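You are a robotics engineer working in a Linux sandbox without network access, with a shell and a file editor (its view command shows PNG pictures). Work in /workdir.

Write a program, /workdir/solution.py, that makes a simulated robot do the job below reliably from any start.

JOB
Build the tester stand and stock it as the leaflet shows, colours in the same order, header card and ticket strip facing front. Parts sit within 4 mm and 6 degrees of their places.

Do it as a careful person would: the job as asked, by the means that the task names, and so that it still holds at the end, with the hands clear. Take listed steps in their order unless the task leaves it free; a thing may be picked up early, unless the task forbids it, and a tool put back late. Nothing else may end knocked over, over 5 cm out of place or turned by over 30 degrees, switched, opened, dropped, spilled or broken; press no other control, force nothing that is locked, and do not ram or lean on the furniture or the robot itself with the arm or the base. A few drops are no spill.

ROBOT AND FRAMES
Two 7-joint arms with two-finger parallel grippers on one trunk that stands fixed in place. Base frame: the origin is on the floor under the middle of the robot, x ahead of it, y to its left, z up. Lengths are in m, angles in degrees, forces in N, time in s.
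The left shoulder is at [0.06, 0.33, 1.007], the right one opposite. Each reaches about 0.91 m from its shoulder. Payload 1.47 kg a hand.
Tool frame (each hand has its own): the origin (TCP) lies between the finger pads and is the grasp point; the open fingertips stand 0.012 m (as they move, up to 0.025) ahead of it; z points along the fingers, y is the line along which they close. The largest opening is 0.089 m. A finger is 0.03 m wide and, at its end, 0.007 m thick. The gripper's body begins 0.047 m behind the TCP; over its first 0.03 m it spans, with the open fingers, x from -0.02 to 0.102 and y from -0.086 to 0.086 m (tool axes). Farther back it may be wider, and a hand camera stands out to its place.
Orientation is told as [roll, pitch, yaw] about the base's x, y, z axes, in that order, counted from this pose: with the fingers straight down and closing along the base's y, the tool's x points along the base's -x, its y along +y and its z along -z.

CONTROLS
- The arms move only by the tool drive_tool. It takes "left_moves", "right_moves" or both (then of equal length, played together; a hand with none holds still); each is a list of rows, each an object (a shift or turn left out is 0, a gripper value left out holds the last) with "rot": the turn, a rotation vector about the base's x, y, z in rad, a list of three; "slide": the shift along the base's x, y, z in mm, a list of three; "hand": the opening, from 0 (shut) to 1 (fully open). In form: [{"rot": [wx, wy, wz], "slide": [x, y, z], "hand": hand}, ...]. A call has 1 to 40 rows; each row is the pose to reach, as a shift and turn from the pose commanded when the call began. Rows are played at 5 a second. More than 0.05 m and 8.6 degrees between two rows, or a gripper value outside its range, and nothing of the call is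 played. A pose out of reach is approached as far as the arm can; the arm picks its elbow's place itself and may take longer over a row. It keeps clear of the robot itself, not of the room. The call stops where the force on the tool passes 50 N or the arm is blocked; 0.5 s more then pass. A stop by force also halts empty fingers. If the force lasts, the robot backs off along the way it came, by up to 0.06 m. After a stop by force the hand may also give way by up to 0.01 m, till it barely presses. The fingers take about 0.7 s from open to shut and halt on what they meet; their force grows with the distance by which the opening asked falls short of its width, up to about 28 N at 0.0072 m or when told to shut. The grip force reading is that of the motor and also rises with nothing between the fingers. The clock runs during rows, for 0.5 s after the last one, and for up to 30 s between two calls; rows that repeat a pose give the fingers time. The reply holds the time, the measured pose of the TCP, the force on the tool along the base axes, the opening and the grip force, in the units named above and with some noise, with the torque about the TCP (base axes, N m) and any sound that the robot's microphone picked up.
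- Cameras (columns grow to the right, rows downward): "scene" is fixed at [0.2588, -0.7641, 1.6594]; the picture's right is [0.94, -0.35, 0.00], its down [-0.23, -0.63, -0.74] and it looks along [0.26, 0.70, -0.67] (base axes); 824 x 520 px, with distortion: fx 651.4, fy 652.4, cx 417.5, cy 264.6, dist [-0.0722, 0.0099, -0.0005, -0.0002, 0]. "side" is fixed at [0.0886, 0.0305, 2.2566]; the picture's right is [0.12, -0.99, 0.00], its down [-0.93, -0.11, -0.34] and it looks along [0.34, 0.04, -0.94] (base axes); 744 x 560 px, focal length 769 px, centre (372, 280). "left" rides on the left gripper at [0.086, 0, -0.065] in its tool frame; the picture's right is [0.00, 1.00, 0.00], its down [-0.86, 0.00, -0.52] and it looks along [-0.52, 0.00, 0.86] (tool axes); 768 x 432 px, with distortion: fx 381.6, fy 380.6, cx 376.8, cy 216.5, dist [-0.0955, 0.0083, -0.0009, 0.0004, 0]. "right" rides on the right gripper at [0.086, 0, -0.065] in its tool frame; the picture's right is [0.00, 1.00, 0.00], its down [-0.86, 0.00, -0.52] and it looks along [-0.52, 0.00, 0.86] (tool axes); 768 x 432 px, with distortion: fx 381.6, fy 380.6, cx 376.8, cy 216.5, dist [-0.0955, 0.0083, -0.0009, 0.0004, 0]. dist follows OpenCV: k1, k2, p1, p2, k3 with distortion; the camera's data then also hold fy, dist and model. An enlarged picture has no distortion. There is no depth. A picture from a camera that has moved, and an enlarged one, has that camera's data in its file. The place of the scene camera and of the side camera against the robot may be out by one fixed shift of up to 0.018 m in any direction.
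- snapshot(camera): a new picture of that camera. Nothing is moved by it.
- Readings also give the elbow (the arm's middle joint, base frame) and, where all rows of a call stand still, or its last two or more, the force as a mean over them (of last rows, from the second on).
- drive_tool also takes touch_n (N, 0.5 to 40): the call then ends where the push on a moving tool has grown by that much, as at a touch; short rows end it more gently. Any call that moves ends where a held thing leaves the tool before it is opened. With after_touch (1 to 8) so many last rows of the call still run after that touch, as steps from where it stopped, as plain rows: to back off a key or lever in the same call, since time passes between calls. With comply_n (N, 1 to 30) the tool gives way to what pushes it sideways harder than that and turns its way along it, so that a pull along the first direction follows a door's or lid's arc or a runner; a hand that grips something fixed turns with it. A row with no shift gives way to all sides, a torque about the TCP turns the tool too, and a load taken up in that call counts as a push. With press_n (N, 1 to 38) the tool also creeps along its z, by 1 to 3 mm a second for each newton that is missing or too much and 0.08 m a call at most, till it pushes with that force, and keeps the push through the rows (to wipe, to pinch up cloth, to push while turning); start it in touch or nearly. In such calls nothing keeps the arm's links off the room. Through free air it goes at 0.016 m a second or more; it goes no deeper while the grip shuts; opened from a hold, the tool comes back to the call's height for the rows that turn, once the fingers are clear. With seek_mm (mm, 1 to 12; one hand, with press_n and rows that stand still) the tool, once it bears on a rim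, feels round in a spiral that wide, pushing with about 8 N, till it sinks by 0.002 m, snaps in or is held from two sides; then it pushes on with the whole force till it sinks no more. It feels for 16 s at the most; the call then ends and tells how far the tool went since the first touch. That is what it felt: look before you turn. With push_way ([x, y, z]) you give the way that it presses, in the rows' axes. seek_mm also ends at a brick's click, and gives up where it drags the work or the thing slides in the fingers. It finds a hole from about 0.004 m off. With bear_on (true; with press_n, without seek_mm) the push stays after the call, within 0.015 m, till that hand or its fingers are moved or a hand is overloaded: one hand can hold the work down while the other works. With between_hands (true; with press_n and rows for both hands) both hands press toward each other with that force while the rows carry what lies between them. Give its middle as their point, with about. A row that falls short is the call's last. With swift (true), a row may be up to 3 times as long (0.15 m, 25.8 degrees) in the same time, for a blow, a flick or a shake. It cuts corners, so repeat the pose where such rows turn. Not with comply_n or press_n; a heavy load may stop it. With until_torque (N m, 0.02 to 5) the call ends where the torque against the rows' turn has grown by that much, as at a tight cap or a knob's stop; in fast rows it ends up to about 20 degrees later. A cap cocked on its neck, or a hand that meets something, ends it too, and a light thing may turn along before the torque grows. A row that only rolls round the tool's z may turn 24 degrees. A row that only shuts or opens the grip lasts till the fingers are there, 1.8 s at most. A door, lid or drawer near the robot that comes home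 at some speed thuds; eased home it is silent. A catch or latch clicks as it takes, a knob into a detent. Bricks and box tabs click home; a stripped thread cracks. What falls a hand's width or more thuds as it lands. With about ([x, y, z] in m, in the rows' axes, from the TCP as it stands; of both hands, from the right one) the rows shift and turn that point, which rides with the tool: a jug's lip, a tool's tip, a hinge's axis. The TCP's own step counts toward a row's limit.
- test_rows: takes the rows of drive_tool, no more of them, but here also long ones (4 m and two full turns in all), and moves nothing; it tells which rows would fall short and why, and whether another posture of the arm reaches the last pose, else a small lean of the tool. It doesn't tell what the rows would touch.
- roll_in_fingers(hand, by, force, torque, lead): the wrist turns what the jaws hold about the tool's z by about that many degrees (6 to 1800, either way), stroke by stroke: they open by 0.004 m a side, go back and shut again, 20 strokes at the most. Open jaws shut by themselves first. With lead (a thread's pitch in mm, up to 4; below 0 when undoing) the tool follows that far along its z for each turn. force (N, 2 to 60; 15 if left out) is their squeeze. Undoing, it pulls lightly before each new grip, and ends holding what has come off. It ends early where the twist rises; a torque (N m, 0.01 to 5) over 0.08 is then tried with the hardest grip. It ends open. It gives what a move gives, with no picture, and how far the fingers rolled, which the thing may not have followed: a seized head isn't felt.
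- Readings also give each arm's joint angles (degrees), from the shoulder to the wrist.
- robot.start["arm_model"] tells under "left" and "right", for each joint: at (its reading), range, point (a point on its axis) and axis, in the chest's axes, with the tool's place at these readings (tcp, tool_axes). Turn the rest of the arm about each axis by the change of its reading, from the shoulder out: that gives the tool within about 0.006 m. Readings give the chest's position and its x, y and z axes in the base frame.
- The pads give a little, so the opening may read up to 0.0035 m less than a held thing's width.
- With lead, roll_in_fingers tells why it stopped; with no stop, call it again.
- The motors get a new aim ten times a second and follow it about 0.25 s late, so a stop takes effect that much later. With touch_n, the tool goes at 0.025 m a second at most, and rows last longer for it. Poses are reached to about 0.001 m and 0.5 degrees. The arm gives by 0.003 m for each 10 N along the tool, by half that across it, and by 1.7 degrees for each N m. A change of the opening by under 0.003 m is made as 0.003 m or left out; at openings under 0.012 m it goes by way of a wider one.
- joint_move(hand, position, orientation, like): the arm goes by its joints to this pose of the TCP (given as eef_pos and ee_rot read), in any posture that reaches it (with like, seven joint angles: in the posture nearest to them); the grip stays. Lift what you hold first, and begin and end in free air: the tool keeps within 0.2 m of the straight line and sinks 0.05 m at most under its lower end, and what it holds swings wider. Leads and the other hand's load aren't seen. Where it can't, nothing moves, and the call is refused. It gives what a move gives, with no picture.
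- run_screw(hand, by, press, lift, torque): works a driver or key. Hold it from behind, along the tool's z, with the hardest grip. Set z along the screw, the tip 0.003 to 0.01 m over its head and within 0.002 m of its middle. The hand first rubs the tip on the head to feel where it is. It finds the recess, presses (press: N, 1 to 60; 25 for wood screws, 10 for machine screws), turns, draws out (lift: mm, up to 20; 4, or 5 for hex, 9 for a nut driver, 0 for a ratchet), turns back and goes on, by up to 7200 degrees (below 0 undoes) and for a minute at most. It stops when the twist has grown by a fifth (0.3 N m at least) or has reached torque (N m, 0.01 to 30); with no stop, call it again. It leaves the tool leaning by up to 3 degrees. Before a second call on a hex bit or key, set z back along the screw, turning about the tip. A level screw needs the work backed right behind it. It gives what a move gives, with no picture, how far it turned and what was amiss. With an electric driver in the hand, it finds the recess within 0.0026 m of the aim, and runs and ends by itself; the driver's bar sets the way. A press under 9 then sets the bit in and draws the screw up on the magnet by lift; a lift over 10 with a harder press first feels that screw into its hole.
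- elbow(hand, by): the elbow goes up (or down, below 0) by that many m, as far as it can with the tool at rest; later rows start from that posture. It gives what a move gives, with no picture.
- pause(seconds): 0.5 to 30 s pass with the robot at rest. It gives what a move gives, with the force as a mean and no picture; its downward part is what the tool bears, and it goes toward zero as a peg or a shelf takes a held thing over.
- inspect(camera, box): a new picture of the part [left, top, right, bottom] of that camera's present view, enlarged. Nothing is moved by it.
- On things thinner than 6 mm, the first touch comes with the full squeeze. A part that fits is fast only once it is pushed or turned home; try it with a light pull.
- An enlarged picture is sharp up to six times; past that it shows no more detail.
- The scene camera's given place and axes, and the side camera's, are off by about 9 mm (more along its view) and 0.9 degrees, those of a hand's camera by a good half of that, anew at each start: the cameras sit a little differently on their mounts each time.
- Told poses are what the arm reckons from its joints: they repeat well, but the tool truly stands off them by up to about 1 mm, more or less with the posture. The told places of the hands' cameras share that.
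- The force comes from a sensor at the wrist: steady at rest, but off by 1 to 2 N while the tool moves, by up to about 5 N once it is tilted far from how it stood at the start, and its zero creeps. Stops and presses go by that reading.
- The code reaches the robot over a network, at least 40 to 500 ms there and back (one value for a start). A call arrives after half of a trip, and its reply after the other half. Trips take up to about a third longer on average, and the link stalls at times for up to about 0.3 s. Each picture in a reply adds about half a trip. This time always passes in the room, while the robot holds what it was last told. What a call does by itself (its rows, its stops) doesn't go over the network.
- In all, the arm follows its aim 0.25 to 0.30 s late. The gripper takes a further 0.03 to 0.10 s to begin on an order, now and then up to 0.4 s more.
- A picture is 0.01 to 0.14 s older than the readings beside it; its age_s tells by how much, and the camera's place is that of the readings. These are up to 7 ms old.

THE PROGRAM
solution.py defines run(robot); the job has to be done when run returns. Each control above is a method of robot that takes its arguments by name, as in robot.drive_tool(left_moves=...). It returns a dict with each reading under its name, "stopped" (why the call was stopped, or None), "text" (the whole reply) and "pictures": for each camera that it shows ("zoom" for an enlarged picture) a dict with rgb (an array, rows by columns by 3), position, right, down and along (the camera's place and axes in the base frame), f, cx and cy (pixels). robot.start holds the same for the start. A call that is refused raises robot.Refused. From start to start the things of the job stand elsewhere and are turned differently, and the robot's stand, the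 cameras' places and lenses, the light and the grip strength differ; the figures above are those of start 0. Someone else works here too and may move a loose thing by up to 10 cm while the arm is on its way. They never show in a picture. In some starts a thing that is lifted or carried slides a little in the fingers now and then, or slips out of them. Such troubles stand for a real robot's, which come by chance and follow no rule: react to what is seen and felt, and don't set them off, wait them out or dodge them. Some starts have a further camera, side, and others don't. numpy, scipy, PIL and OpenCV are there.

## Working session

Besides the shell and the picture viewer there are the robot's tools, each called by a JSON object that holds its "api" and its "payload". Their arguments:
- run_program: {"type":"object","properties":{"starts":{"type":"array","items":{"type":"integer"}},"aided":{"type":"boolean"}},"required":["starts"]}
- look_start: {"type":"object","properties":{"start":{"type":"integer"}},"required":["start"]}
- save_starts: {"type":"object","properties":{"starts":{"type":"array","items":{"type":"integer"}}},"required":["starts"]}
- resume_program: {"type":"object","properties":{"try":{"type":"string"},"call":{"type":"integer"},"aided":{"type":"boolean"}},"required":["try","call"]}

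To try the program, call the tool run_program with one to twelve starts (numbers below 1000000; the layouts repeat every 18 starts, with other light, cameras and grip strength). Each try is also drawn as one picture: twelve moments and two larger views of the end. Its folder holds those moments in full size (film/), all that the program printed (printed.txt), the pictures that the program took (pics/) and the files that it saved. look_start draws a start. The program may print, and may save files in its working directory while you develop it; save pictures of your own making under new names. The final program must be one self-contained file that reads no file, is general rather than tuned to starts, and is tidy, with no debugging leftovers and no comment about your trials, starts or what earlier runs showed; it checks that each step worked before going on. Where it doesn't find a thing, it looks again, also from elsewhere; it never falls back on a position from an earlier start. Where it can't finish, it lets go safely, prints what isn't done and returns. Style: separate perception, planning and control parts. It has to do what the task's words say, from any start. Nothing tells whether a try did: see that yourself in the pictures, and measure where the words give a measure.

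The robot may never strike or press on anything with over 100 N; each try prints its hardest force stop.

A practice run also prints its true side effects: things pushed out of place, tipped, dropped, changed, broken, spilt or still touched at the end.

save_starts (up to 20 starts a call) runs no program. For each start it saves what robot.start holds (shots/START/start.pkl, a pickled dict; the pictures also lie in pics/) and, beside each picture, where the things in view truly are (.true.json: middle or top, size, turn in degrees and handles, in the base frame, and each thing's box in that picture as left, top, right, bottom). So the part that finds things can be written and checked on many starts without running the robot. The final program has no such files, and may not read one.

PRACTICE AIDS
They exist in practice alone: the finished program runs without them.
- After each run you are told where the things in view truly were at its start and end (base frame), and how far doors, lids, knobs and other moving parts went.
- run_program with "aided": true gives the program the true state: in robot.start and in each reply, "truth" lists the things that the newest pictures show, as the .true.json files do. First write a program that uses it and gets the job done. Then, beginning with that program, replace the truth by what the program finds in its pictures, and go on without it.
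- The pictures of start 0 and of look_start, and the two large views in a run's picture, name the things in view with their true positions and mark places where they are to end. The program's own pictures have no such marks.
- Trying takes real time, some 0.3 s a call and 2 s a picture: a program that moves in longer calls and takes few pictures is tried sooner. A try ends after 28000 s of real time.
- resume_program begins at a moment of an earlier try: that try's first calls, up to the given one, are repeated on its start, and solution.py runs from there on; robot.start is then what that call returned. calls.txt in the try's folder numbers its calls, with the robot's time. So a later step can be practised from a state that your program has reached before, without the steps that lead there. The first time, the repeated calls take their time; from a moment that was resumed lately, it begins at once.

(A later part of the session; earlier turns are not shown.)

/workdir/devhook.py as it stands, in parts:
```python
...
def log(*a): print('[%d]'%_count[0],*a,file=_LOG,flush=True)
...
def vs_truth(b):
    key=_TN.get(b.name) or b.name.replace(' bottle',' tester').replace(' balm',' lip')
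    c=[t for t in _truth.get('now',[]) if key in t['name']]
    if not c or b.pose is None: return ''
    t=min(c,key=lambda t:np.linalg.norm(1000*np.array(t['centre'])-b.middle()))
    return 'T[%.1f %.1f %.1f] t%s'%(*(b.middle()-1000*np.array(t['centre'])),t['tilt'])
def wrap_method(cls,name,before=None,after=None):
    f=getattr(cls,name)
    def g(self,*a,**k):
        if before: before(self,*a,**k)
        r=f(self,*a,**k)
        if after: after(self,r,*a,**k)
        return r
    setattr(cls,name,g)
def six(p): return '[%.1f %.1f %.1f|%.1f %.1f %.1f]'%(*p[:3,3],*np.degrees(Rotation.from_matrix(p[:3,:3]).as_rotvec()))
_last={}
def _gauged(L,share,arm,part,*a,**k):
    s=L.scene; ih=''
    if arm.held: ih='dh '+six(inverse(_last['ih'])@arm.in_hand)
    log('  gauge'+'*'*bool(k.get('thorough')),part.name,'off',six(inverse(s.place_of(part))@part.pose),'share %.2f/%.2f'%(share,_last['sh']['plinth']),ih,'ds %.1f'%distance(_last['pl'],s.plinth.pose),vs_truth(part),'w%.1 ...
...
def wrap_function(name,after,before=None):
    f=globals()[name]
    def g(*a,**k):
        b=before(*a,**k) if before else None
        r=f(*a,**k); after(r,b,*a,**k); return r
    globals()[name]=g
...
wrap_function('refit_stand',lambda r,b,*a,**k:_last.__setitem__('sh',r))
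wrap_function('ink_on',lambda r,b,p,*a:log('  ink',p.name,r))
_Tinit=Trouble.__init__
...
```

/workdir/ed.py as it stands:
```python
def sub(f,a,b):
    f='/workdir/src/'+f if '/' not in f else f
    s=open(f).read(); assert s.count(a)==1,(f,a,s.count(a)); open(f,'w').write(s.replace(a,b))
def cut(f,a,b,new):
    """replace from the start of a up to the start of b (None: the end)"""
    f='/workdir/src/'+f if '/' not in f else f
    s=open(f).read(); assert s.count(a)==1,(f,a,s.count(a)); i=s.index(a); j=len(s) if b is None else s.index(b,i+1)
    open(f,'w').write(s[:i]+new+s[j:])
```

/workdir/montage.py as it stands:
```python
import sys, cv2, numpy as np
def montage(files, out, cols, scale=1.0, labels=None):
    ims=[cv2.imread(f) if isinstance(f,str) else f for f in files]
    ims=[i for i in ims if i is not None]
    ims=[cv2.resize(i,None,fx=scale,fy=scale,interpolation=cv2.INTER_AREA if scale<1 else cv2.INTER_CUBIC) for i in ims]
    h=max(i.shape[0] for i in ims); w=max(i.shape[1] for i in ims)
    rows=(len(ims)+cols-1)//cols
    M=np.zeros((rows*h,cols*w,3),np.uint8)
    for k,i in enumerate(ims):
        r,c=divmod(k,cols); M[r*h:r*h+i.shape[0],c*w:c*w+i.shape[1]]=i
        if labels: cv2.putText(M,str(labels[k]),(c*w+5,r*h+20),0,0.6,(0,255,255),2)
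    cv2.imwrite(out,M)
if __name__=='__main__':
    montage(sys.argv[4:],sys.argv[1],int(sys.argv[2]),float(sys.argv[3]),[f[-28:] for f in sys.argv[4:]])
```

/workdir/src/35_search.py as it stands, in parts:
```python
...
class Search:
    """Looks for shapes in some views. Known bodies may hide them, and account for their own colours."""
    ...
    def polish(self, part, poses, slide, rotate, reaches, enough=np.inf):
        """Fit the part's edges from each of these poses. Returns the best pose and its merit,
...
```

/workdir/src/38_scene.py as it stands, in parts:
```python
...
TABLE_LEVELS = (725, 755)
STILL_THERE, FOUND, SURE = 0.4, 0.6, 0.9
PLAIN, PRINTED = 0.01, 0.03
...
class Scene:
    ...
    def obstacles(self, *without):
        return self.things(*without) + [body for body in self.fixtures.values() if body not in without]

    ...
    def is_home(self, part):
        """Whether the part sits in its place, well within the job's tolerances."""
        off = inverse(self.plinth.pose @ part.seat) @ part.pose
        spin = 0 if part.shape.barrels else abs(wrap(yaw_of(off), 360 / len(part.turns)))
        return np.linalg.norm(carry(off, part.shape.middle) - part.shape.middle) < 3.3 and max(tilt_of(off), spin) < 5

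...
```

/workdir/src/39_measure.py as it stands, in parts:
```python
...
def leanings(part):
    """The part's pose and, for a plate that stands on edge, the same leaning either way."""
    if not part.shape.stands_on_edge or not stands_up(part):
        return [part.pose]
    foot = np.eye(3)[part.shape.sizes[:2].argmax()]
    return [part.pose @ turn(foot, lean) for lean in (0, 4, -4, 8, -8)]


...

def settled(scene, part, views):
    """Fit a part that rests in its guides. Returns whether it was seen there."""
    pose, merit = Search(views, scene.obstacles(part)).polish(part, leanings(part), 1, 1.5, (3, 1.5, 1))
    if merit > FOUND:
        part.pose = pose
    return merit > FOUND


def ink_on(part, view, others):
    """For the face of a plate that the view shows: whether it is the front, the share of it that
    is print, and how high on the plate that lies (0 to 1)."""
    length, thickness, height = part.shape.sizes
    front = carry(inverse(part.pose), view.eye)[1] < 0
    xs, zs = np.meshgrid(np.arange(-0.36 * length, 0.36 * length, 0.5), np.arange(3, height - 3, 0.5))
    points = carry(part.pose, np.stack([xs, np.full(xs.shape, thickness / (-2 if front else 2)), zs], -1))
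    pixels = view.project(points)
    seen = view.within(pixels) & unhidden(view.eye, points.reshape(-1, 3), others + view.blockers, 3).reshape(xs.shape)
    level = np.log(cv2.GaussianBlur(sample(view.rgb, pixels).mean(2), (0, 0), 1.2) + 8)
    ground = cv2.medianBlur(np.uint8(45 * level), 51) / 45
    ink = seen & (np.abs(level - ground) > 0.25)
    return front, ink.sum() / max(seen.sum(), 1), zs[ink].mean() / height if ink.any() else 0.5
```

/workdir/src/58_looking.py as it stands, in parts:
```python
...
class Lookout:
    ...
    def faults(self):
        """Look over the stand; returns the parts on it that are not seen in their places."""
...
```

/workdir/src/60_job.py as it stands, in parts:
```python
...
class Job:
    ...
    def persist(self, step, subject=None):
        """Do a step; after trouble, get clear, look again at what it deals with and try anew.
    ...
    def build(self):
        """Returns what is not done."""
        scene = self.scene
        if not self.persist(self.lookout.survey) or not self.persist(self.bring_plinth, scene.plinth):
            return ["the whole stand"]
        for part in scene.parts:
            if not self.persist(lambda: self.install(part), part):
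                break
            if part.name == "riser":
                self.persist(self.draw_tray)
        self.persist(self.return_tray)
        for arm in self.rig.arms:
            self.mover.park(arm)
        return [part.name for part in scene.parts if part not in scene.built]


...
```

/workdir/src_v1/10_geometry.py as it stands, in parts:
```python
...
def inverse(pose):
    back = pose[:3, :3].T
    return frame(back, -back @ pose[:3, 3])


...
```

View /workdir/start0/pics/000_scene.png

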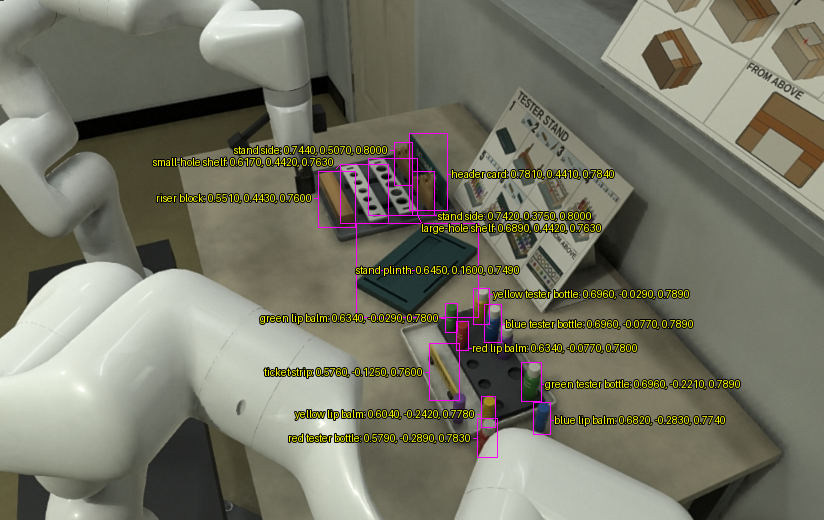

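```bash
cd /workdir && cat tail.sh track.py ed.py lib.py slides.py; ls runs | tail -20; ls view | tail -40
```

```text
#!/bin/bash
# tail.sh run n : last n lines of each log, without tracebacks
for d in runs/$(printf %03d $1)_start*; do echo "== $d"; grep -v '^  File\|^    \|^ *~\|^ *\^\|Traceback' $d/log.txt | tail -${2:-6} | cut -c1-${3:-190}; done
import sys
from lib import *
run=int(sys.argv[1]); key=sys.argv[2]
for st in map(int,sys.argv[3:]):
    last=None; print('start',st)
    for r in meta(run,st):
        for t in r['truth']:
            if key in t['name']:
                c=1000*np.array(t['centre'])
                if last is None or np.abs(c-last).max()>1.9: print('  ',r['n'],c,t['tilt'],r['state']['held'],r['state']['built'][-1:]); last=c
def sub(f,a,b):
    f='/workdir/src/'+f if '/' not in f else f
    s=open(f).read(); assert s.count(a)==1,(f,a,s.count(a)); open(f,'w').write(s.replace(a,b))
def cut(f,a,b,new):
    """replace from the start of a up to the start of b (None: the end)"""
    f='/workdir/src/'+f if '/' not in f else f
    s=open(f).read(); assert s.count(a)==1,(f,a,s.count(a)); i=s.index(a); j=len(s) if b is None else s.index(b,i+1)
    open(f,'w').write(s[:i]+new+s[j:])
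"""offline: exec the source parts"""
import glob,pickle,sys,os
for _f in sorted(glob.glob('/workdir/src/*.py')):
    exec(compile(open(_f).read(),_f,'exec'))
np.set_printoptions(precision=2,suppress=True,linewidth=160)
def overlay(view,bodies,others=(),s=2,reach=3,gain=1.3,box=None):
    im=(255*(view.rgb[...,::-1]/255)**(1/gain)).astype(np.uint8)
    im=cv2.resize(im,None,fx=s,fy=s,interpolation=cv2.INTER_CUBIC)
    for b in bodies:
        P,n,c=visible_edges(view,b,list(bodies)+list(others))
        if not len(P): continue
        off=find_edges(view,P,n,c,reach); uv=(view.project(P)+.5)*s-.5
        for q,o in zip(uv,off):
            col=(255,0,255) if np.isnan(o) else (0,255,0) if abs(o)<.5 else (0,255,255) if abs(o)<1 else (0,0,255)
            cv2.circle(im,(int(q[0]*16),int(q[1]*16)),14,col,-1,cv2.LINE_AA,4)
    if box: im=im[int(box[1]*s):int(box[3]*s),int(box[0]*s):int(box[2]*s)]
    return im
from montage import montage
def load(run,n):
    d=pickle.load(open(glob.glob(f'/workdir/runs/{run:03d}_*/c{n:04d}.pkl')[0],'rb')); return d
def toolof(rd,side): return frame(Rotation.from_euler('xyz',rd[side+'_ee_rot'],degrees=True).as_matrix()@FINGERS_DOWN,1000*np.array(rd[side+'_eef_pos']))
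def loadview(run,n,side=None,mount=None):
    d=load(run,n); name,pic=next(iter(d['pictures'].items())); rd=d['readings']
    if side is None: side=min(('left','right'),key=lambda s:np.linalg.norm(np.array(rd[s+'_eef_pos'])-pic['position']))
    v=View(pic,(d['mount'][side] if mount is None else mount) if name in('left','right','zoom') else np.eye(4)); v.side=side; v.data=d; v.tool=toolof(rd,side)
    v.blockers=[Body(s+' hand',gripper_shape(1000*rd[s+'_width']),toolof(rd,s)) for s in('left','right')]
    return v
def calls(run): return sorted(int(f[-8:-4]) for f in glob.glob(f'/workdir/runs/{run:03d}_*/c[0-9]*.pkl'))
def bgr(v): return v.rgb[...,::-1].astype(np.uint8).copy()
def rundir(run,start): return f'/workdir/runs/{run:03d}_start{start}'
def views_of(run,start,mount=None):
    out=[]
    for f in sorted(glob.glob(rundir(run,start)+'/c[0-9]*.pkl')):
        out.append(view_from(f,mount))
    return out
def view_from(f,mount=None):
    d=pickle.load(open(f,'rb')); name,pic=next(iter(d['pictures'].items())); rd=d['readings']
    side=min(('left','right'),key=lambda s:np.linalg.norm(np.array(rd[s+'_eef_pos'])-pic['position']))
    v=View(pic,(d['mount'][side] if mount is None else mount[side])); v.side=side; v.data=d; v.tool=toolof(rd,side); v.n=int(f[-8:-4])
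    v.blockers=[Body(s+' hand',gripper_shape(1000*rd[s+'_width']),toolof(rd,s)) for s in('left','right')]
    return v
def true_bodies(start):
    import json
    T={}
    for f in glob.glob(f'/workdir/shots/{start%18}/pics/*.true.json'):
        for t in json.load(open(f))['things']: T[(t['name'],round(t['centre'][1],2))]=t
    out=[]
    for (n,_),t in T.items():
        c=1000*np.array(t['centre']); pose=flat(c[0],c[1],1000*t['foot_top_z'][0],t['yaw'])
        if 'plinth' in n: b=Body('plinth',plinth_shape(),pose)
        elif 'side' in n: b=Body('side%d'%len(out),side_shape(),pose@turn(Z,-90))
        elif 'riser' in n: b=Body('riser',block_shape(180,34,33,'wood',20),pose)
        elif 'small' in n: b=Body('low shelf',shelf_shape(21.7),pose)
        elif 'large' in n: b=Body('high shelf',shelf_shape(28),pose)
        elif 'header' in n: b=Body('header',header_shape(),pose)
        elif 'strip' in n: b=Body('strip',block_shape(120,4,32,'gold',12),pose)
        elif 'bottle' in n: b=Body(n.split()[0]+' bottle',bottle_shape(n.split()[0]),pose)
        else: b=Body(n.split()[0]+' balm',balm_shape(n.split()[0]),pose)
        out.append(b)
    return out
def meta(run,start):
    out=[]
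    with open(rundir(run,start)+'/meta.pkl','rb') as f:
        while True:
            try: out.append(pickle.load(f))
            except Exception: break
    return out
def picfiles(run,start): return [f for f in sorted(glob.glob(rundir(run,start)+'/pics/*.png'),key=lambda f:int(os.path.basename(f).split('_')[0])) if not os.path.basename(f).startswith('000_')]
def scene_at(rec):
    st=rec['state']; sc=Scene(); sc.parts=parts_in_order(COLOURS)
    for b in [sc.plinth]+sc.parts: b.pose=st['poses'].get(b.name)
    sc.built=[sc.named(n) for n in st['built']]
    for n,p in st['fixtures'].items(): sc.fixtures[n]=Body(n,{'parts tray':parts_tray_shape,'stock tray':stock_tray_shape,'leaflet':leaflet_shape}[n](),p)
    return sc
def view_at(run,start,n,M=None):
    M=M or meta(run,start); rec=[r for r in M if r['n']==n][0]; st=rec['state']; rd=rec['readings']; side=rec['side']
    rgb=cv2.imread(picfiles(run,start)[rec['k']])[...,::-1]
    v=View(dict(rec['picture'],rgb=rgb),st['mount'].get(side,np.eye(4)),st['white'].get(side)); v.rec=rec; v.side=side; v.n=n
    if side in('left','right'): v.tool=toolof(rd,side)
    v.blockers=[Body(s+' hand',gripper_shape(round(1000*rd[s+'_width'])),toolof(rd,s)) for s in('left','right')]
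    return v
def show(run,start,ns,out='view/a.png',cols=2,over=True,s=1):
    M=meta(run,start); ims=[]
    for n in ns:
        v=view_at(run,start,n,M); later=[r for r in M if r['n']>n and 'k' not in r]; sc=scene_at(later[0] if later else v.rec)
        im=overlay(v,sc.things(),s=s) if over else bgr(v)
        if im.shape[0]>500*s: im=cv2.resize(im,None,fx=500*s/im.shape[0],fy=500*s/im.shape[0],interpolation=cv2.INTER_AREA)
        ims.append(im)
    montage(ims,out,cols,1.0,ns)
def regauge(run,start,n,name,reaches=(3,1.5,1),M=None):
    """n: number of the second picture of a gauge"""
    M=M or meta(run,start); V=[view_at(run,start,k,M) for k in (n-1,n)]; sc=scene_at(V[0].rec); part=sc.named(name)
    held=V[0].rec['state']['held'][V[0].side]
    sh=refit_stand(sc,V,reaches,part,V[0].tool@shift(z=PAD_MIDDLE) if held else None)
    return sc,part,V,sh
def crop(v,part,things,pad=25,h=480,over=True):
    px=v.project(part.corners()); lo=np.clip(px.min(0)-pad,0,v.size); hi=np.clip(px.max(0)+pad,0,v.size); s=h/(hi[1]-lo[1])
    s=min(s,760/(hi[0]-lo[0]))
    return overlay(v,things if over else [],s=s,box=(*lo,*hi),gain=1.2)
import re,glob,sys
for f in sorted(sum((glob.glob(f'runs/{int(r):03d}_*/log.txt') for r in sys.argv[1:]),[])):
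    for l in open(f):
        m=re.search(r'dh \[(.*?)\|(.*?)\]',l)
        if m:
            a=[abs(float(x)) for x in m[1].split()]; b=[abs(float(x)) for x in m[2].split()]
            if max(a)>2.2 or max(b)>2.5: print(f[5:-8],l.strip()[:190])
017_start10
017_start4
018_start2
018_start3
018_start5
018_start6
018_start7
018_start8
019_start2
019_start3
019_start5
019_start7
020_start11
020_start12
020_start14
020_start2
020_start3
020_start5
020_start7
020_start9
a.png
m1.png
m2.png
m3.png
```

```bash
cd /workdir && python3 - <<'E'
from ed import *
sub('38_scene.py','STILL_THERE, FOUND, SURE = 0.4, 0.6, 0.9','STILL_THERE, FOUND, SURE = 0.45, 0.6, 0.85')
cut('39_measure.py','def settled(','def ink_on','''def settled(scene, part, views):
    """Fit a part that rests in its guides. Returns whether it was seen there."""
    pose, merit = Search(views, scene.obstacles(part)).polish(part, leanings(part), 1, 1.5, (3, 1.5, 1))
    seen = merit > (STILL_THERE if part.shape.barrels else SURE)
    if seen:
        part.pose = pose
    return seen


''')
sub('38_scene.py','STILL_THERE, FOUND, SURE = 0.45, 0.6, 0.85','STILL_THERE, FOUND, SURE = 0.42, 0.6, 0.85')
sub('/workdir/devhook.py',"""def _gauged(L,share,arm,part,*a,**k):
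    s=L.scene; ih=''""","""def _gauged(L,r,arm,part,*a,**k):
    s=L.scene; ih=''; share=_last['sh'][part.name]""")
sub('/workdir/devhook.py',"wrap_function('ink_on'","""wrap_function('settled',lambda r,b,s,p,v:log('  settled',p.name,r,'m%.2f'%_last['merit'],'off',six(inverse(s.plinth.pose@p.seat)@p.pose),'home',s.is_home(p),vs_truth(p)))
wrap_method(Job,'right_up',lambda j,a,p:log('RIGHT_UP'))
wrap_method(Lookout,'faults',lambda j:log('FAULTS?'),lambda j,r:log('faults',[p.name for p in r]))
wrap_function('ink_on'""")
sub('60_job.py',"""        self.persist(self.return_tray)
""","""        self.persist(self.return_tray)
        self.lookout.faults()
""")
E
./build.sh dev; grep -n "settled\|SURE" src/*.py
```

```text
2272 solution.py
src/38_scene.py:7:STILL_THERE, FOUND, SURE = 0.42, 0.6, 0.85
src/39_measure.py:120:def settled(scene, part, views):
src/39_measure.py:123:    seen = merit > (STILL_THERE if part.shape.barrels else SURE)
src/58_looking.py:115:                if not confirm(scene, part, views, SURE):
src/58_looking.py:179:        return settled(scene, part, views)
src/58_looking.py:188:        return [part for part in shown if not (settled(scene, part, views) and scene.is_home(part))]
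```

{"api": "run_program", "payload": {"starts": [2,3,5,7,9,11,12,14], "aided": true}}

```text
start 2: the program ran to its end; ended at 971 s after 500 calls; force stops 0; side effects: none; picture: runs/021_start2/film.png
truly, at the start (base frame, m): stand plinth middle [0.623, -0.019, 0.749], turned 9.0 degrees; stand side middle [0.773, 0.312, 0.8], turned -89.0 degrees; stand side middle [0.775, 0.18, 0.8], turned -89.0 degrees; riser block middle [0.582, 0.242, 0.76], turned -89.0 degrees; small-hole shelf middle [0.648, 0.244, 0.763], turned -89.0 degrees; large-hole shelf middle [0.72, 0.245, 0.763], turned -89.0 degrees; header card middle [0.811, 0.247, 0.784], turned -89.0 degrees; ticket strip middle [0.626, -0.325, 0.76], turned -90.0 degrees; red tester bottle middle [0.746, -0.373, 0.789], turned -90.0 degrees; red lip balm middle [0.684, -0.277, 0.78], turned -90.0 degrees; yellow tester bottle middle [0.746, -0.229, 0.789], turned -90.0 degrees; yellow lip balm middle [0.65, -0.484, 0.774], turned -78.0 degrees; green tester bottle middle [0.703, -0.477, 0.783], turned -111.0 degrees; green lip balm middle [0.609, -0.424, 0.778], turned -3.0 degrees; blue tester bottle middle [0.746, -0.277, 0.789], turned -90.0 degrees; blue lip balm middle [0.651, -0.392, 0.778], turned -5.0 degrees
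truly, at the end (base frame, m): stand plinth middle [0.43, -0.042, 0.749], turned -90.0 degrees; stand side middle [0.436, 0.06, 0.802], turned 0.0 degrees; stand side middle [0.437, -0.144, 0.802], turned 0.0 degrees; riser block middle [0.453, -0.042, 0.768], turned -90.0 degrees; small-hole shelf middle [0.406, -0.042, 0.787], turned -90.0 degrees; large-hole shelf middle [0.453, -0.042, 0.821], turned -90.0 degrees; header card middle [0.486, -0.041, 0.866], turned -90.0 degrees; ticket strip middle [0.371, -0.042, 0.764], turned -90.0 degrees; red tester bottle middle [0.453, 0.03, 0.828], turned -41.0 degrees; red lip balm middle [0.404, 0.03, 0.792], turned -42.0 degrees; yellow tester bottle middle [0.452, -0.006, 0.828], turned -58.0 degrees; yellow lip balm middle [0.404, -0.006, 0.792], turned -11.0 degrees; green tester bottle middle [0.453, -0.042, 0.828], turned -63.0 degrees; green lip balm middle [0.405, -0.042, 0.792], turned 42.0 degrees; blue tester bottle middle [0.453, -0.078, 0.828], turned -61.0 degrees; blue lip balm middle [0.405, -0.078, 0.792], turned 37.0 degrees
The stand is built and stocked.

start 3: the program ran to its end; ended at 847 s after 501 calls; force stops 0; side effects: none; picture: runs/021_start3/film.png
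truly, at the start (base frame, m): stand plinth middle [0.569, 0.09, 0.749], turned 175.0 degrees; stand side middle [0.744, 0.414, 0.8], turned -89.0 degrees; stand side middle [0.746, 0.282, 0.8], turned -89.0 degrees; riser block middle [0.439, 0.319, 0.756], turned 74.0 degrees; small-hole shelf middle [0.619, 0.346, 0.763], turned -89.0 degrees; large-hole shelf middle [0.691, 0.347, 0.763], turned -89.0 degrees; header card middle [0.782, 0.348, 0.784], turned -89.0 degrees; ticket strip middle [0.576, -0.225, 0.76], turned -90.0 degrees; red tester bottle middle [0.696, -0.273, 0.789], turned -90.0 degrees; red lip balm middle [0.634, -0.177, 0.78], turned -90.0 degrees; yellow tester bottle middle [0.696, -0.129, 0.789], turned -90.0 degrees; yellow lip balm middle [0.572, -0.319, 0.778], turned 35.0 degrees; green tester bottle middle [0.696, -0.321, 0.789], turned -90.0 degrees; green lip balm middle [0.593, -0.381, 0.774], turned -50.0 degrees; blue tester bottle middle [0.644, -0.373, 0.783], turned 99.0 degrees; blue lip balm middle [0.595, -0.119, 0.778], turned -155.0 degrees
truly, at the end (base frame, m): stand plinth middle [0.4, 0.04, 0.749], turned -90.0 degrees; stand side middle [0.407, 0.142, 0.802], turned 0.0 degrees; stand side middle [0.406, -0.063, 0.802], turned 0.0 degrees; riser block middle [0.422, 0.039, 0.768], turned 90.0 degrees; small-hole shelf middle [0.375, 0.039, 0.787], turned -90.0 degrees; large-hole shelf middle [0.422, 0.039, 0.821], turned -90.0 degrees; header card middle [0.456, 0.04, 0.866], turned -90.0 degrees; ticket strip middle [0.34, 0.039, 0.764], turned -90.0 degrees; red tester bottle middle [0.422, 0.112, 0.828], turned -44.0 degrees; red lip balm middle [0.375, 0.111, 0.792], turned -56.0 degrees; yellow tester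 bottle middle [0.422, 0.075, 0.828], turned -65.0 degrees; yellow lip balm middle [0.375, 0.074, 0.792], turned 79.0 degrees; green tester bottle middle [0.421, 0.039, 0.828], turned -50.0 degrees; green lip balm middle [0.374, 0.038, 0.792], turned 11.0 degrees; blue tester bottle middle [0.421, 0.004, 0.828], turned 141.0 degrees; blue lip balm middle [0.374, 0.003, 0.792], turned -124.0 degrees
Trouble: the riser is not where it was.
The stand is built and stocked.

start 5: the program ran to its end; ended at 884 s after 478 calls; force stops 0; side effects: none; picture: runs/021_start5/film.png
truly, at the start (base frame, m): stand plinth middle [0.692, 0.007, 0.749], turned -165.0 degrees; stand side middle [0.784, 0.36, 0.8], turned -87.0 degrees; stand side middle [0.792, 0.229, 0.8], turned -87.0 degrees; riser block middle [0.596, 0.283, 0.76], turned -87.0 degrees; small-hole shelf middle [0.662, 0.287, 0.763], turned -87.0 degrees; large-hole shelf middle [0.734, 0.291, 0.763], turned -87.0 degrees; header card middle [0.825, 0.297, 0.784], turned -87.0 degrees; ticket strip middle [0.626, -0.275, 0.76], turned -90.0 degrees; red tester bottle middle [0.746, -0.323, 0.789], turned -90.0 degrees; red lip balm middle [0.655, -0.19, 0.778], turned -70.0 degrees; yellow tester bottle middle [0.746, -0.179, 0.789], turned -90.0 degrees; yellow lip balm middle [0.621, -0.373, 0.778], turned 114.0 degrees; green tester bottle middle [0.655, -0.436, 0.783], turned 83.0 degrees; green lip balm middle [0.606, -0.164, 0.778], turned -21.0 degrees; blue tester bottle middle [0.746, -0.227, 0.789], turned -90.0 degrees; blue lip balm middle [0.708, -0.433, 0.774], turned -97.0 degrees
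truly, at the end (base frame, m): stand plinth middle [0.43, 0.012, 0.749], turned -90.0 degrees; stand side middle [0.436, -0.09, 0.802], turned -1.0 degrees; stand side middle [0.438, 0.114, 0.802], turned -1.0 degrees; riser block middle [0.452, 0.011, 0.768], turned -91.0 degrees; small-hole shelf middle [0.406, 0.011, 0.787], turned -90.0 degrees; large-hole shelf middle [0.453, 0.012, 0.821], turned -90.0 degrees; header card middle [0.486, 0.012, 0.866], turned -91.0 degrees; ticket strip middle [0.371, 0.013, 0.764], turned -90.0 degrees; red tester bottle middle [0.453, 0.084, 0.828], turned -50.0 degrees; red lip balm middle [0.405, 0.083, 0.792], turned -35.0 degrees; yellow tester bottle middle [0.453, 0.047, 0.828], turned -54.0 degrees; yellow lip balm middle [0.405, 0.047, 0.792], turned 168.0 degrees; green tester bottle middle [0.452, 0.012, 0.828], turned 129.0 degrees; green lip balm middle [0.405, 0.011, 0.792], turned 10.0 degrees; blue tester bottle middle [0.451, -0.024, 0.828], turned -57.0 degrees; blue lip balm middle [0.405, -0.025, 0.792], turned -43.0 degrees
The stand is built and stocked.

start 7: the program ran to its end; ended at 886 s after 506 calls; force stops 0; side effects: none; picture: runs/021_start7/film.png
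truly, at the start (base frame, m): stand plinth middle [0.56, 0.068, 0.749], turned -137.0 degrees; stand side middle [0.736, 0.42, 0.8], turned -91.0 degrees; stand side middle [0.733, 0.288, 0.8], turned -91.0 degrees; riser block middle [0.542, 0.358, 0.76], turned -91.0 degrees; small-hole shelf middle [0.608, 0.356, 0.763], turned -91.0 degrees; large-hole shelf middle [0.68, 0.355, 0.763], turned -91.0 degrees; header card middle [0.772, 0.353, 0.784], turned -91.0 degrees; ticket strip middle [0.576, -0.225, 0.76], turned -90.0 degrees; red tester bottle middle [0.688, -0.391, 0.783], turned 53.0 degrees; red lip balm middle [0.566, -0.12, 0.778], turned -46.0 degrees; yellow tester bottle middle [0.696, -0.129, 0.789], turned -90.0 degrees; yellow lip balm middle [0.618, -0.389, 0.774], turned 123.0 degrees; green tester bottle middle [0.696, -0.321, 0.789], turned -90.0 degrees; green lip balm middle [0.698, -0.269, 0.78], turned 98.0 degrees; blue tester bottle middle [0.696, -0.177, 0.789], turned -90.0 degrees; blue lip balm middle [0.605, -0.246, 0.778], turned -140.0 degrees
truly, at the end (base frame, m): stand plinth middle [0.401, 0.06, 0.749], turned -91.0 degrees; stand side middle [0.406, -0.042, 0.802], turned -1.0 degrees; stand side middle [0.408, 0.162, 0.802], turned -1.0 degrees; riser block middle [0.423, 0.059, 0.768], turned -91.0 degrees; small-hole shelf middle [0.376, 0.06, 0.787], turned -91.0 degrees; large-hole shelf middle [0.423, 0.06, 0.821], turned -91.0 degrees; header card middle [0.457, 0.06, 0.866], turned -91.0 degrees; ticket strip middle [0.341, 0.06, 0.764], turned -91.0 degrees; red tester bottle middle [0.423, 0.132, 0.828], turned 102.0 degrees; red lip balm middle [0.376, 0.132, 0.792], turned -12.0 degrees; yellow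 tester bottle middle [0.423, 0.095, 0.828], turned 1.0 degrees; yellow lip balm middle [0.376, 0.096, 0.792], turned -169.0 degrees; green tester bottle middle [0.422, 0.06, 0.828], turned -51.0 degrees; green lip balm middle [0.375, 0.06, 0.792], turned 146.0 degrees; blue tester bottle middle [0.422, 0.024, 0.828], turned -54.0 degrees; blue lip balm middle [0.375, 0.024, 0.792], turned -102.0 degrees
Trouble: the yellow bottle slipped out of the fingers.
The stand is built and stocked.

start 9: the program ran to its end; ended at 963 s after 493 calls; force stops 0; side effects: none; picture: runs/021_start9/film.png
truly, at the start (base frame, m): stand plinth middle [0.584, 0.024, 0.749], turned 14.0 degrees; stand side middle [0.734, 0.411, 0.8], turned -90.0 degrees; stand side middle [0.734, 0.279, 0.8], turned -90.0 degrees; riser block middle [0.542, 0.345, 0.76], turned -90.0 degrees; small-hole shelf middle [0.608, 0.345, 0.763], turned -90.0 degrees; large-hole shelf middle [0.68, 0.345, 0.763], turned -90.0 degrees; header card middle [0.771, 0.345, 0.784], turned -90.0 degrees; ticket strip middle [0.576, -0.225, 0.76], turned -90.0 degrees; red tester bottle middle [0.696, -0.273, 0.789], turned -90.0 degrees; red lip balm middle [0.629, -0.367, 0.774], turned -95.0 degrees; yellow tester bottle middle [0.702, -0.381, 0.783], turned 155.0 degrees; yellow lip balm middle [0.604, -0.322, 0.778], turned -180.0 degrees; green tester bottle middle [0.696, -0.321, 0.789], turned -90.0 degrees; green lip balm middle [0.584, -0.139, 0.778], turned -179.0 degrees; blue tester bottle middle [0.696, -0.177, 0.789], turned -90.0 degrees; blue lip balm middle [0.634, -0.225, 0.78], turned -90.0 degrees
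truly, at the end (base frame, m): stand plinth middle [0.4, 0.051, 0.749], turned -90.0 degrees; stand side middle [0.408, -0.05, 0.802], turned 0.0 degrees; stand side middle [0.407, 0.153, 0.802], turned 0.0 degrees; riser block middle [0.423, 0.051, 0.768], turned -90.0 degrees; small-hole shelf middle [0.376, 0.051, 0.787], turned -90.0 degrees; large-hole shelf middle [0.423, 0.052, 0.821], turned -90.0 degrees; header card middle [0.456, 0.052, 0.866], turned -90.0 degrees; ticket strip middle [0.341, 0.052, 0.764], turned -90.0 degrees; red tester bottle middle [0.422, 0.124, 0.828], turned -43.0 degrees; red lip balm middle [0.375, 0.123, 0.792], turned -34.0 degrees; yellow tester bottle middle [0.423, 0.088, 0.828], turned -150.0 degrees; yellow lip balm middle [0.375, 0.087, 0.792], turned -123.0 degrees; green tester bottle middle [0.423, 0.052, 0.828], turned -39.0 degrees; green lip balm middle [0.376, 0.051, 0.792], turned -146.0 degrees; blue tester bottle middle [0.423, 0.016, 0.828], turned -65.0 degrees; blue lip balm middle [0.375, 0.015, 0.792], turned -56.0 degrees
The stand is built and stocked.

start 11: the program ran to its end; ended at 903 s after 496 calls; force stops 0; side effects: none; picture: runs/021_start11/film.png
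truly, at the start (base frame, m): stand plinth middle [0.605, 0.059, 0.749], turned -29.0 degrees; stand side middle [0.732, 0.418, 0.8], turned -90.0 degrees; stand side middle [0.732, 0.286, 0.8], turned -90.0 degrees; riser block middle [0.54, 0.352, 0.76], turned -90.0 degrees; small-hole shelf middle [0.606, 0.352, 0.763], turned -90.0 degrees; large-hole shelf middle [0.678, 0.352, 0.763], turned -90.0 degrees; header card middle [0.769, 0.352, 0.784], turned -90.0 degrees; ticket strip middle [0.576, -0.225, 0.76], turned -90.0 degrees; red tester bottle middle [0.696, -0.273, 0.789], turned -90.0 degrees; red lip balm middle [0.601, -0.365, 0.774], turned 48.0 degrees; yellow tester bottle middle [0.696, -0.129, 0.789], turned -90.0 degrees; yellow lip balm middle [0.606, -0.195, 0.778], turned 168.0 degrees; green tester bottle middle [0.696, -0.321, 0.789], turned -90.0 degrees; green lip balm middle [0.634, -0.129, 0.78], turned -90.0 degrees; blue tester bottle middle [0.565, -0.321, 0.787], turned -22.0 degrees; blue lip balm middle [0.646, -0.391, 0.774], turned 94.0 degrees
truly, at the end (base frame, m): stand plinth middle [0.401, 0.048, 0.749], turned -89.0 degrees; stand side middle [0.408, -0.055, 0.802], turned 1.0 degrees; stand side middle [0.406, 0.149, 0.802], turned 0.0 degrees; riser block middle [0.424, 0.047, 0.768], turned -89.0 degrees; small-hole shelf middle [0.376, 0.047, 0.787], turned -90.0 degrees; large-hole shelf middle [0.424, 0.048, 0.821], turned -90.0 degrees; header card middle [0.457, 0.047, 0.866], turned -90.0 degrees; ticket strip middle [0.341, 0.048, 0.764], turned -89.0 degrees; red tester bottle middle [0.423, 0.121, 0.828], turned -36.0 degrees; red lip balm middle [0.374, 0.118, 0.792], turned 113.0 degrees; yellow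 tester bottle middle [0.424, 0.085, 0.828], turned -61.0 degrees; yellow lip balm middle [0.375, 0.083, 0.792], turned -168.0 degrees; green tester bottle middle [0.424, 0.049, 0.828], turned -64.0 degrees; green lip balm middle [0.375, 0.046, 0.792], turned -62.0 degrees; blue tester bottle middle [0.424, 0.012, 0.828], turned 20.0 degrees; blue lip balm middle [0.375, 0.01, 0.792], turned 147.0 degrees
The stand is built and stocked.

start 12: the program ran to its end; ended at 888 s after 491 calls; force stops 0; side effects: none; picture: runs/021_start12/film.png
truly, at the start (base frame, m): stand plinth middle [0.612, 0.062, 0.749], turned -38.0 degrees; stand side middle [0.732, 0.418, 0.8], turned -90.0 degrees; stand side middle [0.732, 0.286, 0.8], turned -90.0 degrees; riser block middle [0.54, 0.352, 0.76], turned -90.0 degrees; small-hole shelf middle [0.606, 0.352, 0.763], turned -90.0 degrees; large-hole shelf middle [0.678, 0.352, 0.763], turned -90.0 degrees; header card middle [0.769, 0.352, 0.784], turned -90.0 degrees; ticket strip middle [0.576, -0.225, 0.76], turned -90.0 degrees; red tester bottle middle [0.696, -0.273, 0.789], turned -90.0 degrees; red lip balm middle [0.634, -0.177, 0.78], turned -90.0 degrees; yellow tester bottle middle [0.696, -0.129, 0.789], turned -90.0 degrees; yellow lip balm middle [0.705, -0.373, 0.774], turned -92.0 degrees; green tester bottle middle [0.696, -0.321, 0.789], turned -90.0 degrees; green lip balm middle [0.558, -0.336, 0.778], turned -164.0 degrees; blue tester bottle middle [0.696, -0.177, 0.789], turned -90.0 degrees; blue lip balm middle [0.634, -0.225, 0.78], turned -90.0 degrees
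truly, at the end (base frame, m): stand plinth middle [0.4, 0.046, 0.749], turned -89.0 degrees; stand side middle [0.408, -0.056, 0.802], turned 0.0 degrees; stand side middle [0.406, 0.148, 0.802], turned 1.0 degrees; riser block middle [0.423, 0.046, 0.768], turned -90.0 degrees; small-hole shelf middle [0.376, 0.046, 0.787], turned -89.0 degrees; large-hole shelf middle [0.423, 0.047, 0.821], turned -89.0 degrees; header card middle [0.456, 0.047, 0.866], turned -89.0 degrees; ticket strip middle [0.341, 0.046, 0.764], turned -89.0 degrees; red tester bottle middle [0.423, 0.119, 0.828], turned -37.0 degrees; red lip balm middle [0.375, 0.118, 0.792], turned -42.0 degrees; yellow tester bottle middle [0.423, 0.083, 0.828], turned -52.0 degrees; yellow lip balm middle [0.376, 0.082, 0.792], turned -39.0 degrees; green tester bottle middle [0.424, 0.047, 0.828], turned -53.0 degrees; green lip balm middle [0.376, 0.046, 0.792], turned -118.0 degrees; blue tester bottle middle [0.424, 0.011, 0.828], turned -62.0 degrees; blue lip balm middle [0.375, 0.01, 0.792], turned -56.0 degrees
Trouble: the plinth is not where it was.
The stand is built and stocked.

start 14: the program ran to its end; ended at 794 s after 481 calls; force stops 0; side effects: none; picture: runs/021_start14/film.png
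truly, at the start (base frame, m): stand plinth middle [0.574, 0.066, 0.749], turned 165.0 degrees; stand side middle [0.732, 0.418, 0.8], turned -90.0 degrees; stand side middle [0.732, 0.286, 0.8], turned -90.0 degrees; riser block middle [0.54, 0.352, 0.76], turned -90.0 degrees; small-hole shelf middle [0.606, 0.352, 0.763], turned -90.0 degrees; large-hole shelf middle [0.678, 0.352, 0.763], turned -90.0 degrees; header card middle [0.769, 0.352, 0.784], turned -90.0 degrees; ticket strip middle [0.576, -0.225, 0.76], turned -90.0 degrees; red tester bottle middle [0.696, -0.273, 0.789], turned -90.0 degrees; red lip balm middle [0.634, -0.177, 0.78], turned -90.0 degrees; yellow tester bottle middle [0.696, -0.129, 0.789], turned -90.0 degrees; yellow lip balm middle [0.563, -0.389, 0.774], turned -43.0 degrees; green tester bottle middle [0.696, -0.321, 0.789], turned -90.0 degrees; green lip balm middle [0.59, -0.121, 0.778], turned -24.0 degrees; blue tester bottle middle [0.635, -0.392, 0.783], turned 52.0 degrees; blue lip balm middle [0.599, -0.31, 0.778], turned -83.0 degrees
truly, at the end (base frame, m): stand plinth middle [0.401, 0.056, 0.749], turned -91.0 degrees; stand side middle [0.405, -0.046, 0.802], turned -1.0 degrees; stand side middle [0.41, 0.158, 0.802], turned -1.0 degrees; riser block middle [0.423, 0.055, 0.768], turned -91.0 degrees; small-hole shelf middle [0.376, 0.056, 0.787], turned -91.0 degrees; large-hole shelf middle [0.423, 0.056, 0.821], turned -92.0 degrees; header card middle [0.456, 0.055, 0.866], turned -91.0 degrees; ticket strip middle [0.341, 0.058, 0.764], turned -91.0 degrees; red tester bottle middle [0.424, 0.128, 0.828], turned -48.0 degrees; red lip balm middle [0.377, 0.128, 0.792], turned -53.0 degrees; yellow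 tester bottle middle [0.423, 0.092, 0.828], turned -63.0 degrees; yellow lip balm middle [0.376, 0.093, 0.792], turned 10.0 degrees; green tester bottle middle [0.422, 0.056, 0.828], turned -47.0 degrees; green lip balm middle [0.375, 0.057, 0.792], turned 10.0 degrees; blue tester bottle middle [0.421, 0.02, 0.828], turned 101.0 degrees; blue lip balm middle [0.374, 0.021, 0.792], turned -41.0 degrees
The stand is built and stocked.
```

```bash
cd /workdir && for s in 2 3 5 7 9 11 12 14; do echo "== $s"; sed -n '/SEAT ticket/,$p' runs/021_start$s/log.txt | grep -v 'gauge\|lined\|confirm\|ink\|PICK\|bottle True.*home True\|balm True.*home True' | grep -v 'settled \(riser\|.* side\|.* shelf\) True.*home True' | cut -c1-170; done
```

```text
== 2
[432] SEAT ticket strip right w4.2 hand [-0.2 -0.0 43.0|-0.0 -179.9 -0.0]
[445]   settled ticket strip True m1.28 off [-0.0 -0.0 1.3|8.2 0.1 -0.3] home False T[-1.1 -0.5 -0.3] t8
[445] RIGHT_UP
[448]   touch right short by [-0.46 -0.61  4.19] [0.5, -0.5, 0.3]
[452]   settled ticket strip True m1.23 off [0.3 0.5 1.8|1.9 0.2 -0.2] home True T[-0.9 -0.9 0.4] t0
[466] SEAT header card left w4.2 hand [-0.7 0.0 82.3|-0.0 179.8 -0.0]
[483]   settled header card True m1.06 off [-1.0 0.6 0.1|-0.2 -0.0 -0.1] home True T[-0.1 1.0 0.7] t0
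[491] FAULTS?
[499]   stand True [0.4 0.2 -0.0|0.0 0.0 -0.0] T[0.3 0.3 0.6] t0
[499]   settled ticket strip True m1.10 off [-0.1 0.7 1.9|1.8 -0.0 -0.1] home True T[-0.5 0.2 0.5] t0
[499]   settled header card True m1.18 off [-0.7 0.5 0.5|0.1 0.1 -0.1] home True T[-0.2 0.2 1.1] t0
[499] faults []
[500] END t 970.7 cpu 56
== 3
[432] SEAT ticket strip right w4.0 hand [0.2 -0.0 42.9|0.0 -179.9 -0.0]
[449]   settled ticket strip True m1.19 off [0.0 -0.1 2.3|8.3 -0.2 0.3] home False T[1.7 0.1 1.4] t8
[449] RIGHT_UP
[452]   touch right short by [-0.09  0.07  3.23] [0.1, -0.7, 0.9]
[456]   settled ticket strip True m1.26 off [0.3 -0.5 1.6|-0.3 0.2 0.4] home True T[1.5 -0.1 0.8] t0
[470] SEAT header card left w4.0 hand [-0.4 -0.0 82.4|-0.0 179.8 0.0]
[483]   settled header card True m1.13 off [-0.9 1.1 0.3|0.1 -0.2 0.1] home True T[0.5 -0.5 1.5] t0
[491] FAULTS?
[500]   stand True [-0.7 0.9 0.0|0.0 0.0 0.2] T[1.3 -0.6 1.2] t0
[500]   settled low shelf False m0.82 off [1.0 0.0 0.3|0.2 -0.0 0.1] home True T[0.4 -0.5 1.5] t0
[500]   settled high shelf False m0.77 off [0.2 0.0 0.2|0.2 0.1 0.1] home True T[1.4 0.1 1.5] t0
[500]   settled ticket strip True m1.03 off [0.3 0.2 0.5|-0.7 0.3 0.1] home True T[1.8 0.2 -0.2] t0
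[500]   settled header card True m1.15 off [-0.5 1.2 -0.7|0.3 -0.1 -0.1] home True T[1.4 -0.2 0.5] t0
[500] faults ['low shelf', 'high shelf']
[501] END t 847.1 cpu 61
== 5
[413] SEAT ticket strip right w4.1 hand [-1.9 0.0 42.8|-0.0 179.9 0.0]
[426]   settled ticket strip True m1.17 off [0.1 -1.2 -2.4|5.3 -0.5 -0.2] home False T[-0.5 -1.0 -4.3] t8
[426] RIGHT_UP
[429]   touch right short by [-0.69  0.26  8.28] [-0.2, 0.4, 0.3]
[433]   settled ticket strip True m1.26 off [0.6 0.0 -1.1|-0.2 -0.9 -0.1] home True T[0.1 -1.5 -3.0] t0
[447] SEAT header card left w4.1 hand [-0.3 -0.0 82.7|-0.0 -179.9 0.0]
[460]   settled header card True m1.15 off [-0.3 1.1 0.6|0.1 -0.1 -0.2] home True T[-0.1 0.1 0.8] t0
[468] FAULTS?
[477]   stand True [-0.2 0.3 0.0|0.0 0.0 0.2] T[0.0 0.3 0.2] t0
[477]   settled ticket strip True m1.08 off [0.8 1.5 -3.7|7.4 -0.1 -0.2] home False T[-1.6 -1.2 -5.7] t0
[477]   settled header card True m1.22 off [-0.4 0.3 0.3|0.0 -0.1 -0.3] home True T[-0.6 0.5 0.4] t0
[477] faults ['ticket strip']
[478] END t 883.6 cpu 58
== 7
[440] SEAT ticket strip right w4.1 hand [-1.6 0.0 42.7|0.0 -179.8 0.0]
[456]   settled ticket strip True m1.18 off [0.1 -1.1 -0.9|5.5 -0.6 0.1] home False T[-0.3 -0.6 -2.3] t8
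[456] RIGHT_UP
[459]   touch right short by [-0.81  0.44  6.47] [-0.1, -0.7, -0.1]
[463]   settled ticket strip True m1.18 off [0.9 0.1 -0.6|0.2 -2.4 0.1] home True T[0.5 -0.9 -1.8] t0
[475] SEAT header card left w4.1 hand [-0.1 0.0 83.4|0.0 -179.5 0.0]
[488]   settled header card True m1.10 off [-0.5 1.2 0.4|0.4 -0.2 0.0] home True T[0.9 -0.9 1.2] t0
[496] FAULTS?
[505]   stand True [0.3 0.3 0.0|0.0 0.0 -0.1] T[1.2 -1.2 0.7] t0
[505]   settled high shelf False m0.81 off [-0.0 -0.5 0.2|0.2 -0.0 0.2] home True T[0.7 -1.5 0.9] t0
[505]   settled ticket strip True m0.94 off [0.6 0.0 1.2|0.4 -0.3 0.2] home True T[1.1 -0.8 -0.0] t0
[505]   settled header card True m1.22 off [-0.7 0.2 0.1|0.0 -0.1 0.2] home True T[0.5 -1.2 0.8] t0
[505] faults ['high shelf']
[506] END t 885.8 cpu 59
== 9
[426] SEAT ticket strip right w3.9 hand [0.4 -0.0 42.9|0.0 -179.8 0.0]
[439]   settled ticket strip True m1.20 off [0.1 -0.1 1.3|7.6 0.2 0.3] home False T[0.4 -1.1 -0.7] t8
[439] RIGHT_UP
[442]   touch right short by [-0.83  0.29  4.84] [-0.1, -0.1, 0.7]
[446]   settled ticket strip True m1.19 off [0.2 0.4 2.0|2.2 0.4 0.5] home True T[0.6 -1.2 0.1] t0
[458] SEAT header card left w3.9 hand [-0.1 0.0 82.3|0.0 -180.0 -0.0]
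[475]   settled header card True m1.12 off [-0.2 0.8 -0.1|-0.0 -0.2 0.0] home True T[0.7 -0.4 0.1] t0
[483] FAULTS?
[492]   stand True [0.1 0.4 -0.0|0.0 0.0 0.0] T[1.2 0.1 0.2] t0
[492]   settled ticket strip True m1.08 off [-0.6 0.7 1.7|1.5 -0.1 0.1] home True T[0.5 -0.5 -0.1] t0
[492]   settled header card True m1.17 off [-0.6 -0.0 0.8|-0.1 -0.4 -0.0] home True T[0.3 0.1 1.0] t0
[492] faults []
[493] END t 963.0 cpu 58
== 11
[414] SEAT ticket strip right w4.1 hand [-2.4 -0.0 42.6|-0.0 179.9 -0.0]
[425]   touch right short by [0.04 0.34 8.04] [0.5, 0.2, 0.2]
[439]   settled ticket strip True m1.05 off [0.1 0.5 1.6|8.0 0.1 -0.0] home False T[-0.7 -1.3 -0.6] t8
[439] RIGHT_UP
[442]   touch right short by [-0.59 -0.23  4.61] [0.6, -0.1, 0.1]
[446]   settled ticket strip True m1.12 off [-0.2 0.1 1.6|-0.4 -0.2 -0.0] home True T[-0.8 -0.8 -0.4] t0
[458] SEAT header card left w4.1 hand [-0.4 0.0 82.8|0.0 -179.8 0.0]
[467]   touch left short by [ 0.49 -0.21 19.52] [-0.3, 0.1, 0.2]
[478]   settled header card True m1.08 off [1.2 0.6 0.1|-0.0 -0.1 -0.1] home True T[-0.8 -0.1 0.0] t0
[486] FAULTS?
[495]   stand True [-0.1 -0.0 0.0|0.0 0.0 -0.1] T[-0.5 -0.5 -0.0] t0
[495]   settled left side False m0.85 off [0.4 -0.1 0.1|-0.2 -0.1 0.1] home True T[-0.5 0.2 0.1] t0
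[495]   settled ticket strip True m1.07 off [-0.5 1.4 2.0|2.2 -0.1 0.1] home True T[0.2 -0.6 -0.1] t0
[495]   settled header card True m1.10 off [0.6 0.2 -0.1|-0.0 -0.1 -0.1] home True T[-1.2 0.5 -0.1] t0
[495] faults ['left side']
[496] END t 902.5 cpu 56
== 12
[424] SEAT ticket strip right w4.2 hand [-1.8 0.0 42.7|-0.0 179.7 -0.0]
[440]   settled ticket strip True m1.17 off [0.3 0.3 -2.1|8.3 -0.9 0.1] home False T[-0.1 0.1 -3.9] t8
[440] RIGHT_UP
[443]   touch right short by [-1.39  0.06  7.61] [-0.5, -0.1, 0.9]
[447]   settled ticket strip True m1.27 off [1.0 -0.1 -1.0|-0.2 -2.6 0.1] home True T[0.1 0.0 -2.7] t0
[459] SEAT header card left w4.2 hand [-0.2 0.0 82.7|0.0 179.9 -0.0]
[473]   settled header card True m1.08 off [-0.1 0.7 0.3|-0.2 -0.2 0.0] home True T[-0.3 -0.6 0.6] t0
[481] FAULTS?
[490]   stand True [-0.7 0.2 0.0|0.0 0.0 0.1] T[-0.0 0.4 0.3] t0
[490]   settled left side False m0.76 off [-0.2 0.6 0.3|-0.4 -0.1 0.1] home True T[-0.1 0.7 0.6] t0
[490]   settled ticket strip True m1.02 off [0.1 -0.1 -2.9|4.0 -0.6 -0.1] home True T[-2.2 -0.1 -4.6] t0
[490]   settled header card True m1.14 off [-0.7 0.1 0.8|-0.1 -0.2 -0.1] home True T[-0.8 0.8 1.1] t0
[490] faults ['left side']
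[491] END t 888.4 cpu 61
== 14
[414] SEAT ticket strip right w3.9 hand [3.8 -0.0 42.8|0.0 179.8 -0.0]
[430]   settled ticket strip True m1.16 off [-0.3 -0.9 0.9|5.3 0.8 0.9] home False T[0.7 -0.6 -2.2] t7
[430] RIGHT_UP
[433]   touch right short by [-0.34  0.13  6.43] [-0.4, 0.4, 1.7]
[437]   settled ticket strip True m1.23 off [1.1 0.2 1.3|1.6 0.1 0.6] home True T[0.9 -1.9 -1.7] t0
[449] SEAT header card left w3.9 hand [-0.6 0.0 82.7|-0.0 179.8 -0.0]
[463]   settled header card True m1.12 off [0.2 1.4 0.5|-0.2 -0.1 -0.0] home True T[0.2 -0.8 -0.5] t0
[471] FAULTS?
[480]   stand True [-0.6 0.1 0.0|0.0 0.0 0.0] T[-1.3 0.3 -1.0] t0
[480]   settled left side False m0.75 off [-0.5 0.4 0.3|-0.4 0.2 -0.1] home True T[-1.0 0.4 -0.7] t0
[480]   settled high shelf False m0.82 off [-0.1 0.2 0.6|-0.1 0.1 0.2] home True T[-1.2 -0.2 -0.4] t0
[480]   settled ticket strip True m0.99 off [0.2 0.6 2.6|0.8 0.1 0.2] home True T[-1.0 -0.4 -0.5] t0
[480]   settled header card True m1.13 off [-0.7 0.5 1.8|0.0 -0.3 -0.0] home True T[-0.8 0.9 0.8] t0
[480] faults ['left side', 'high shelf']
[481] END t 793.6 cpu 59
```

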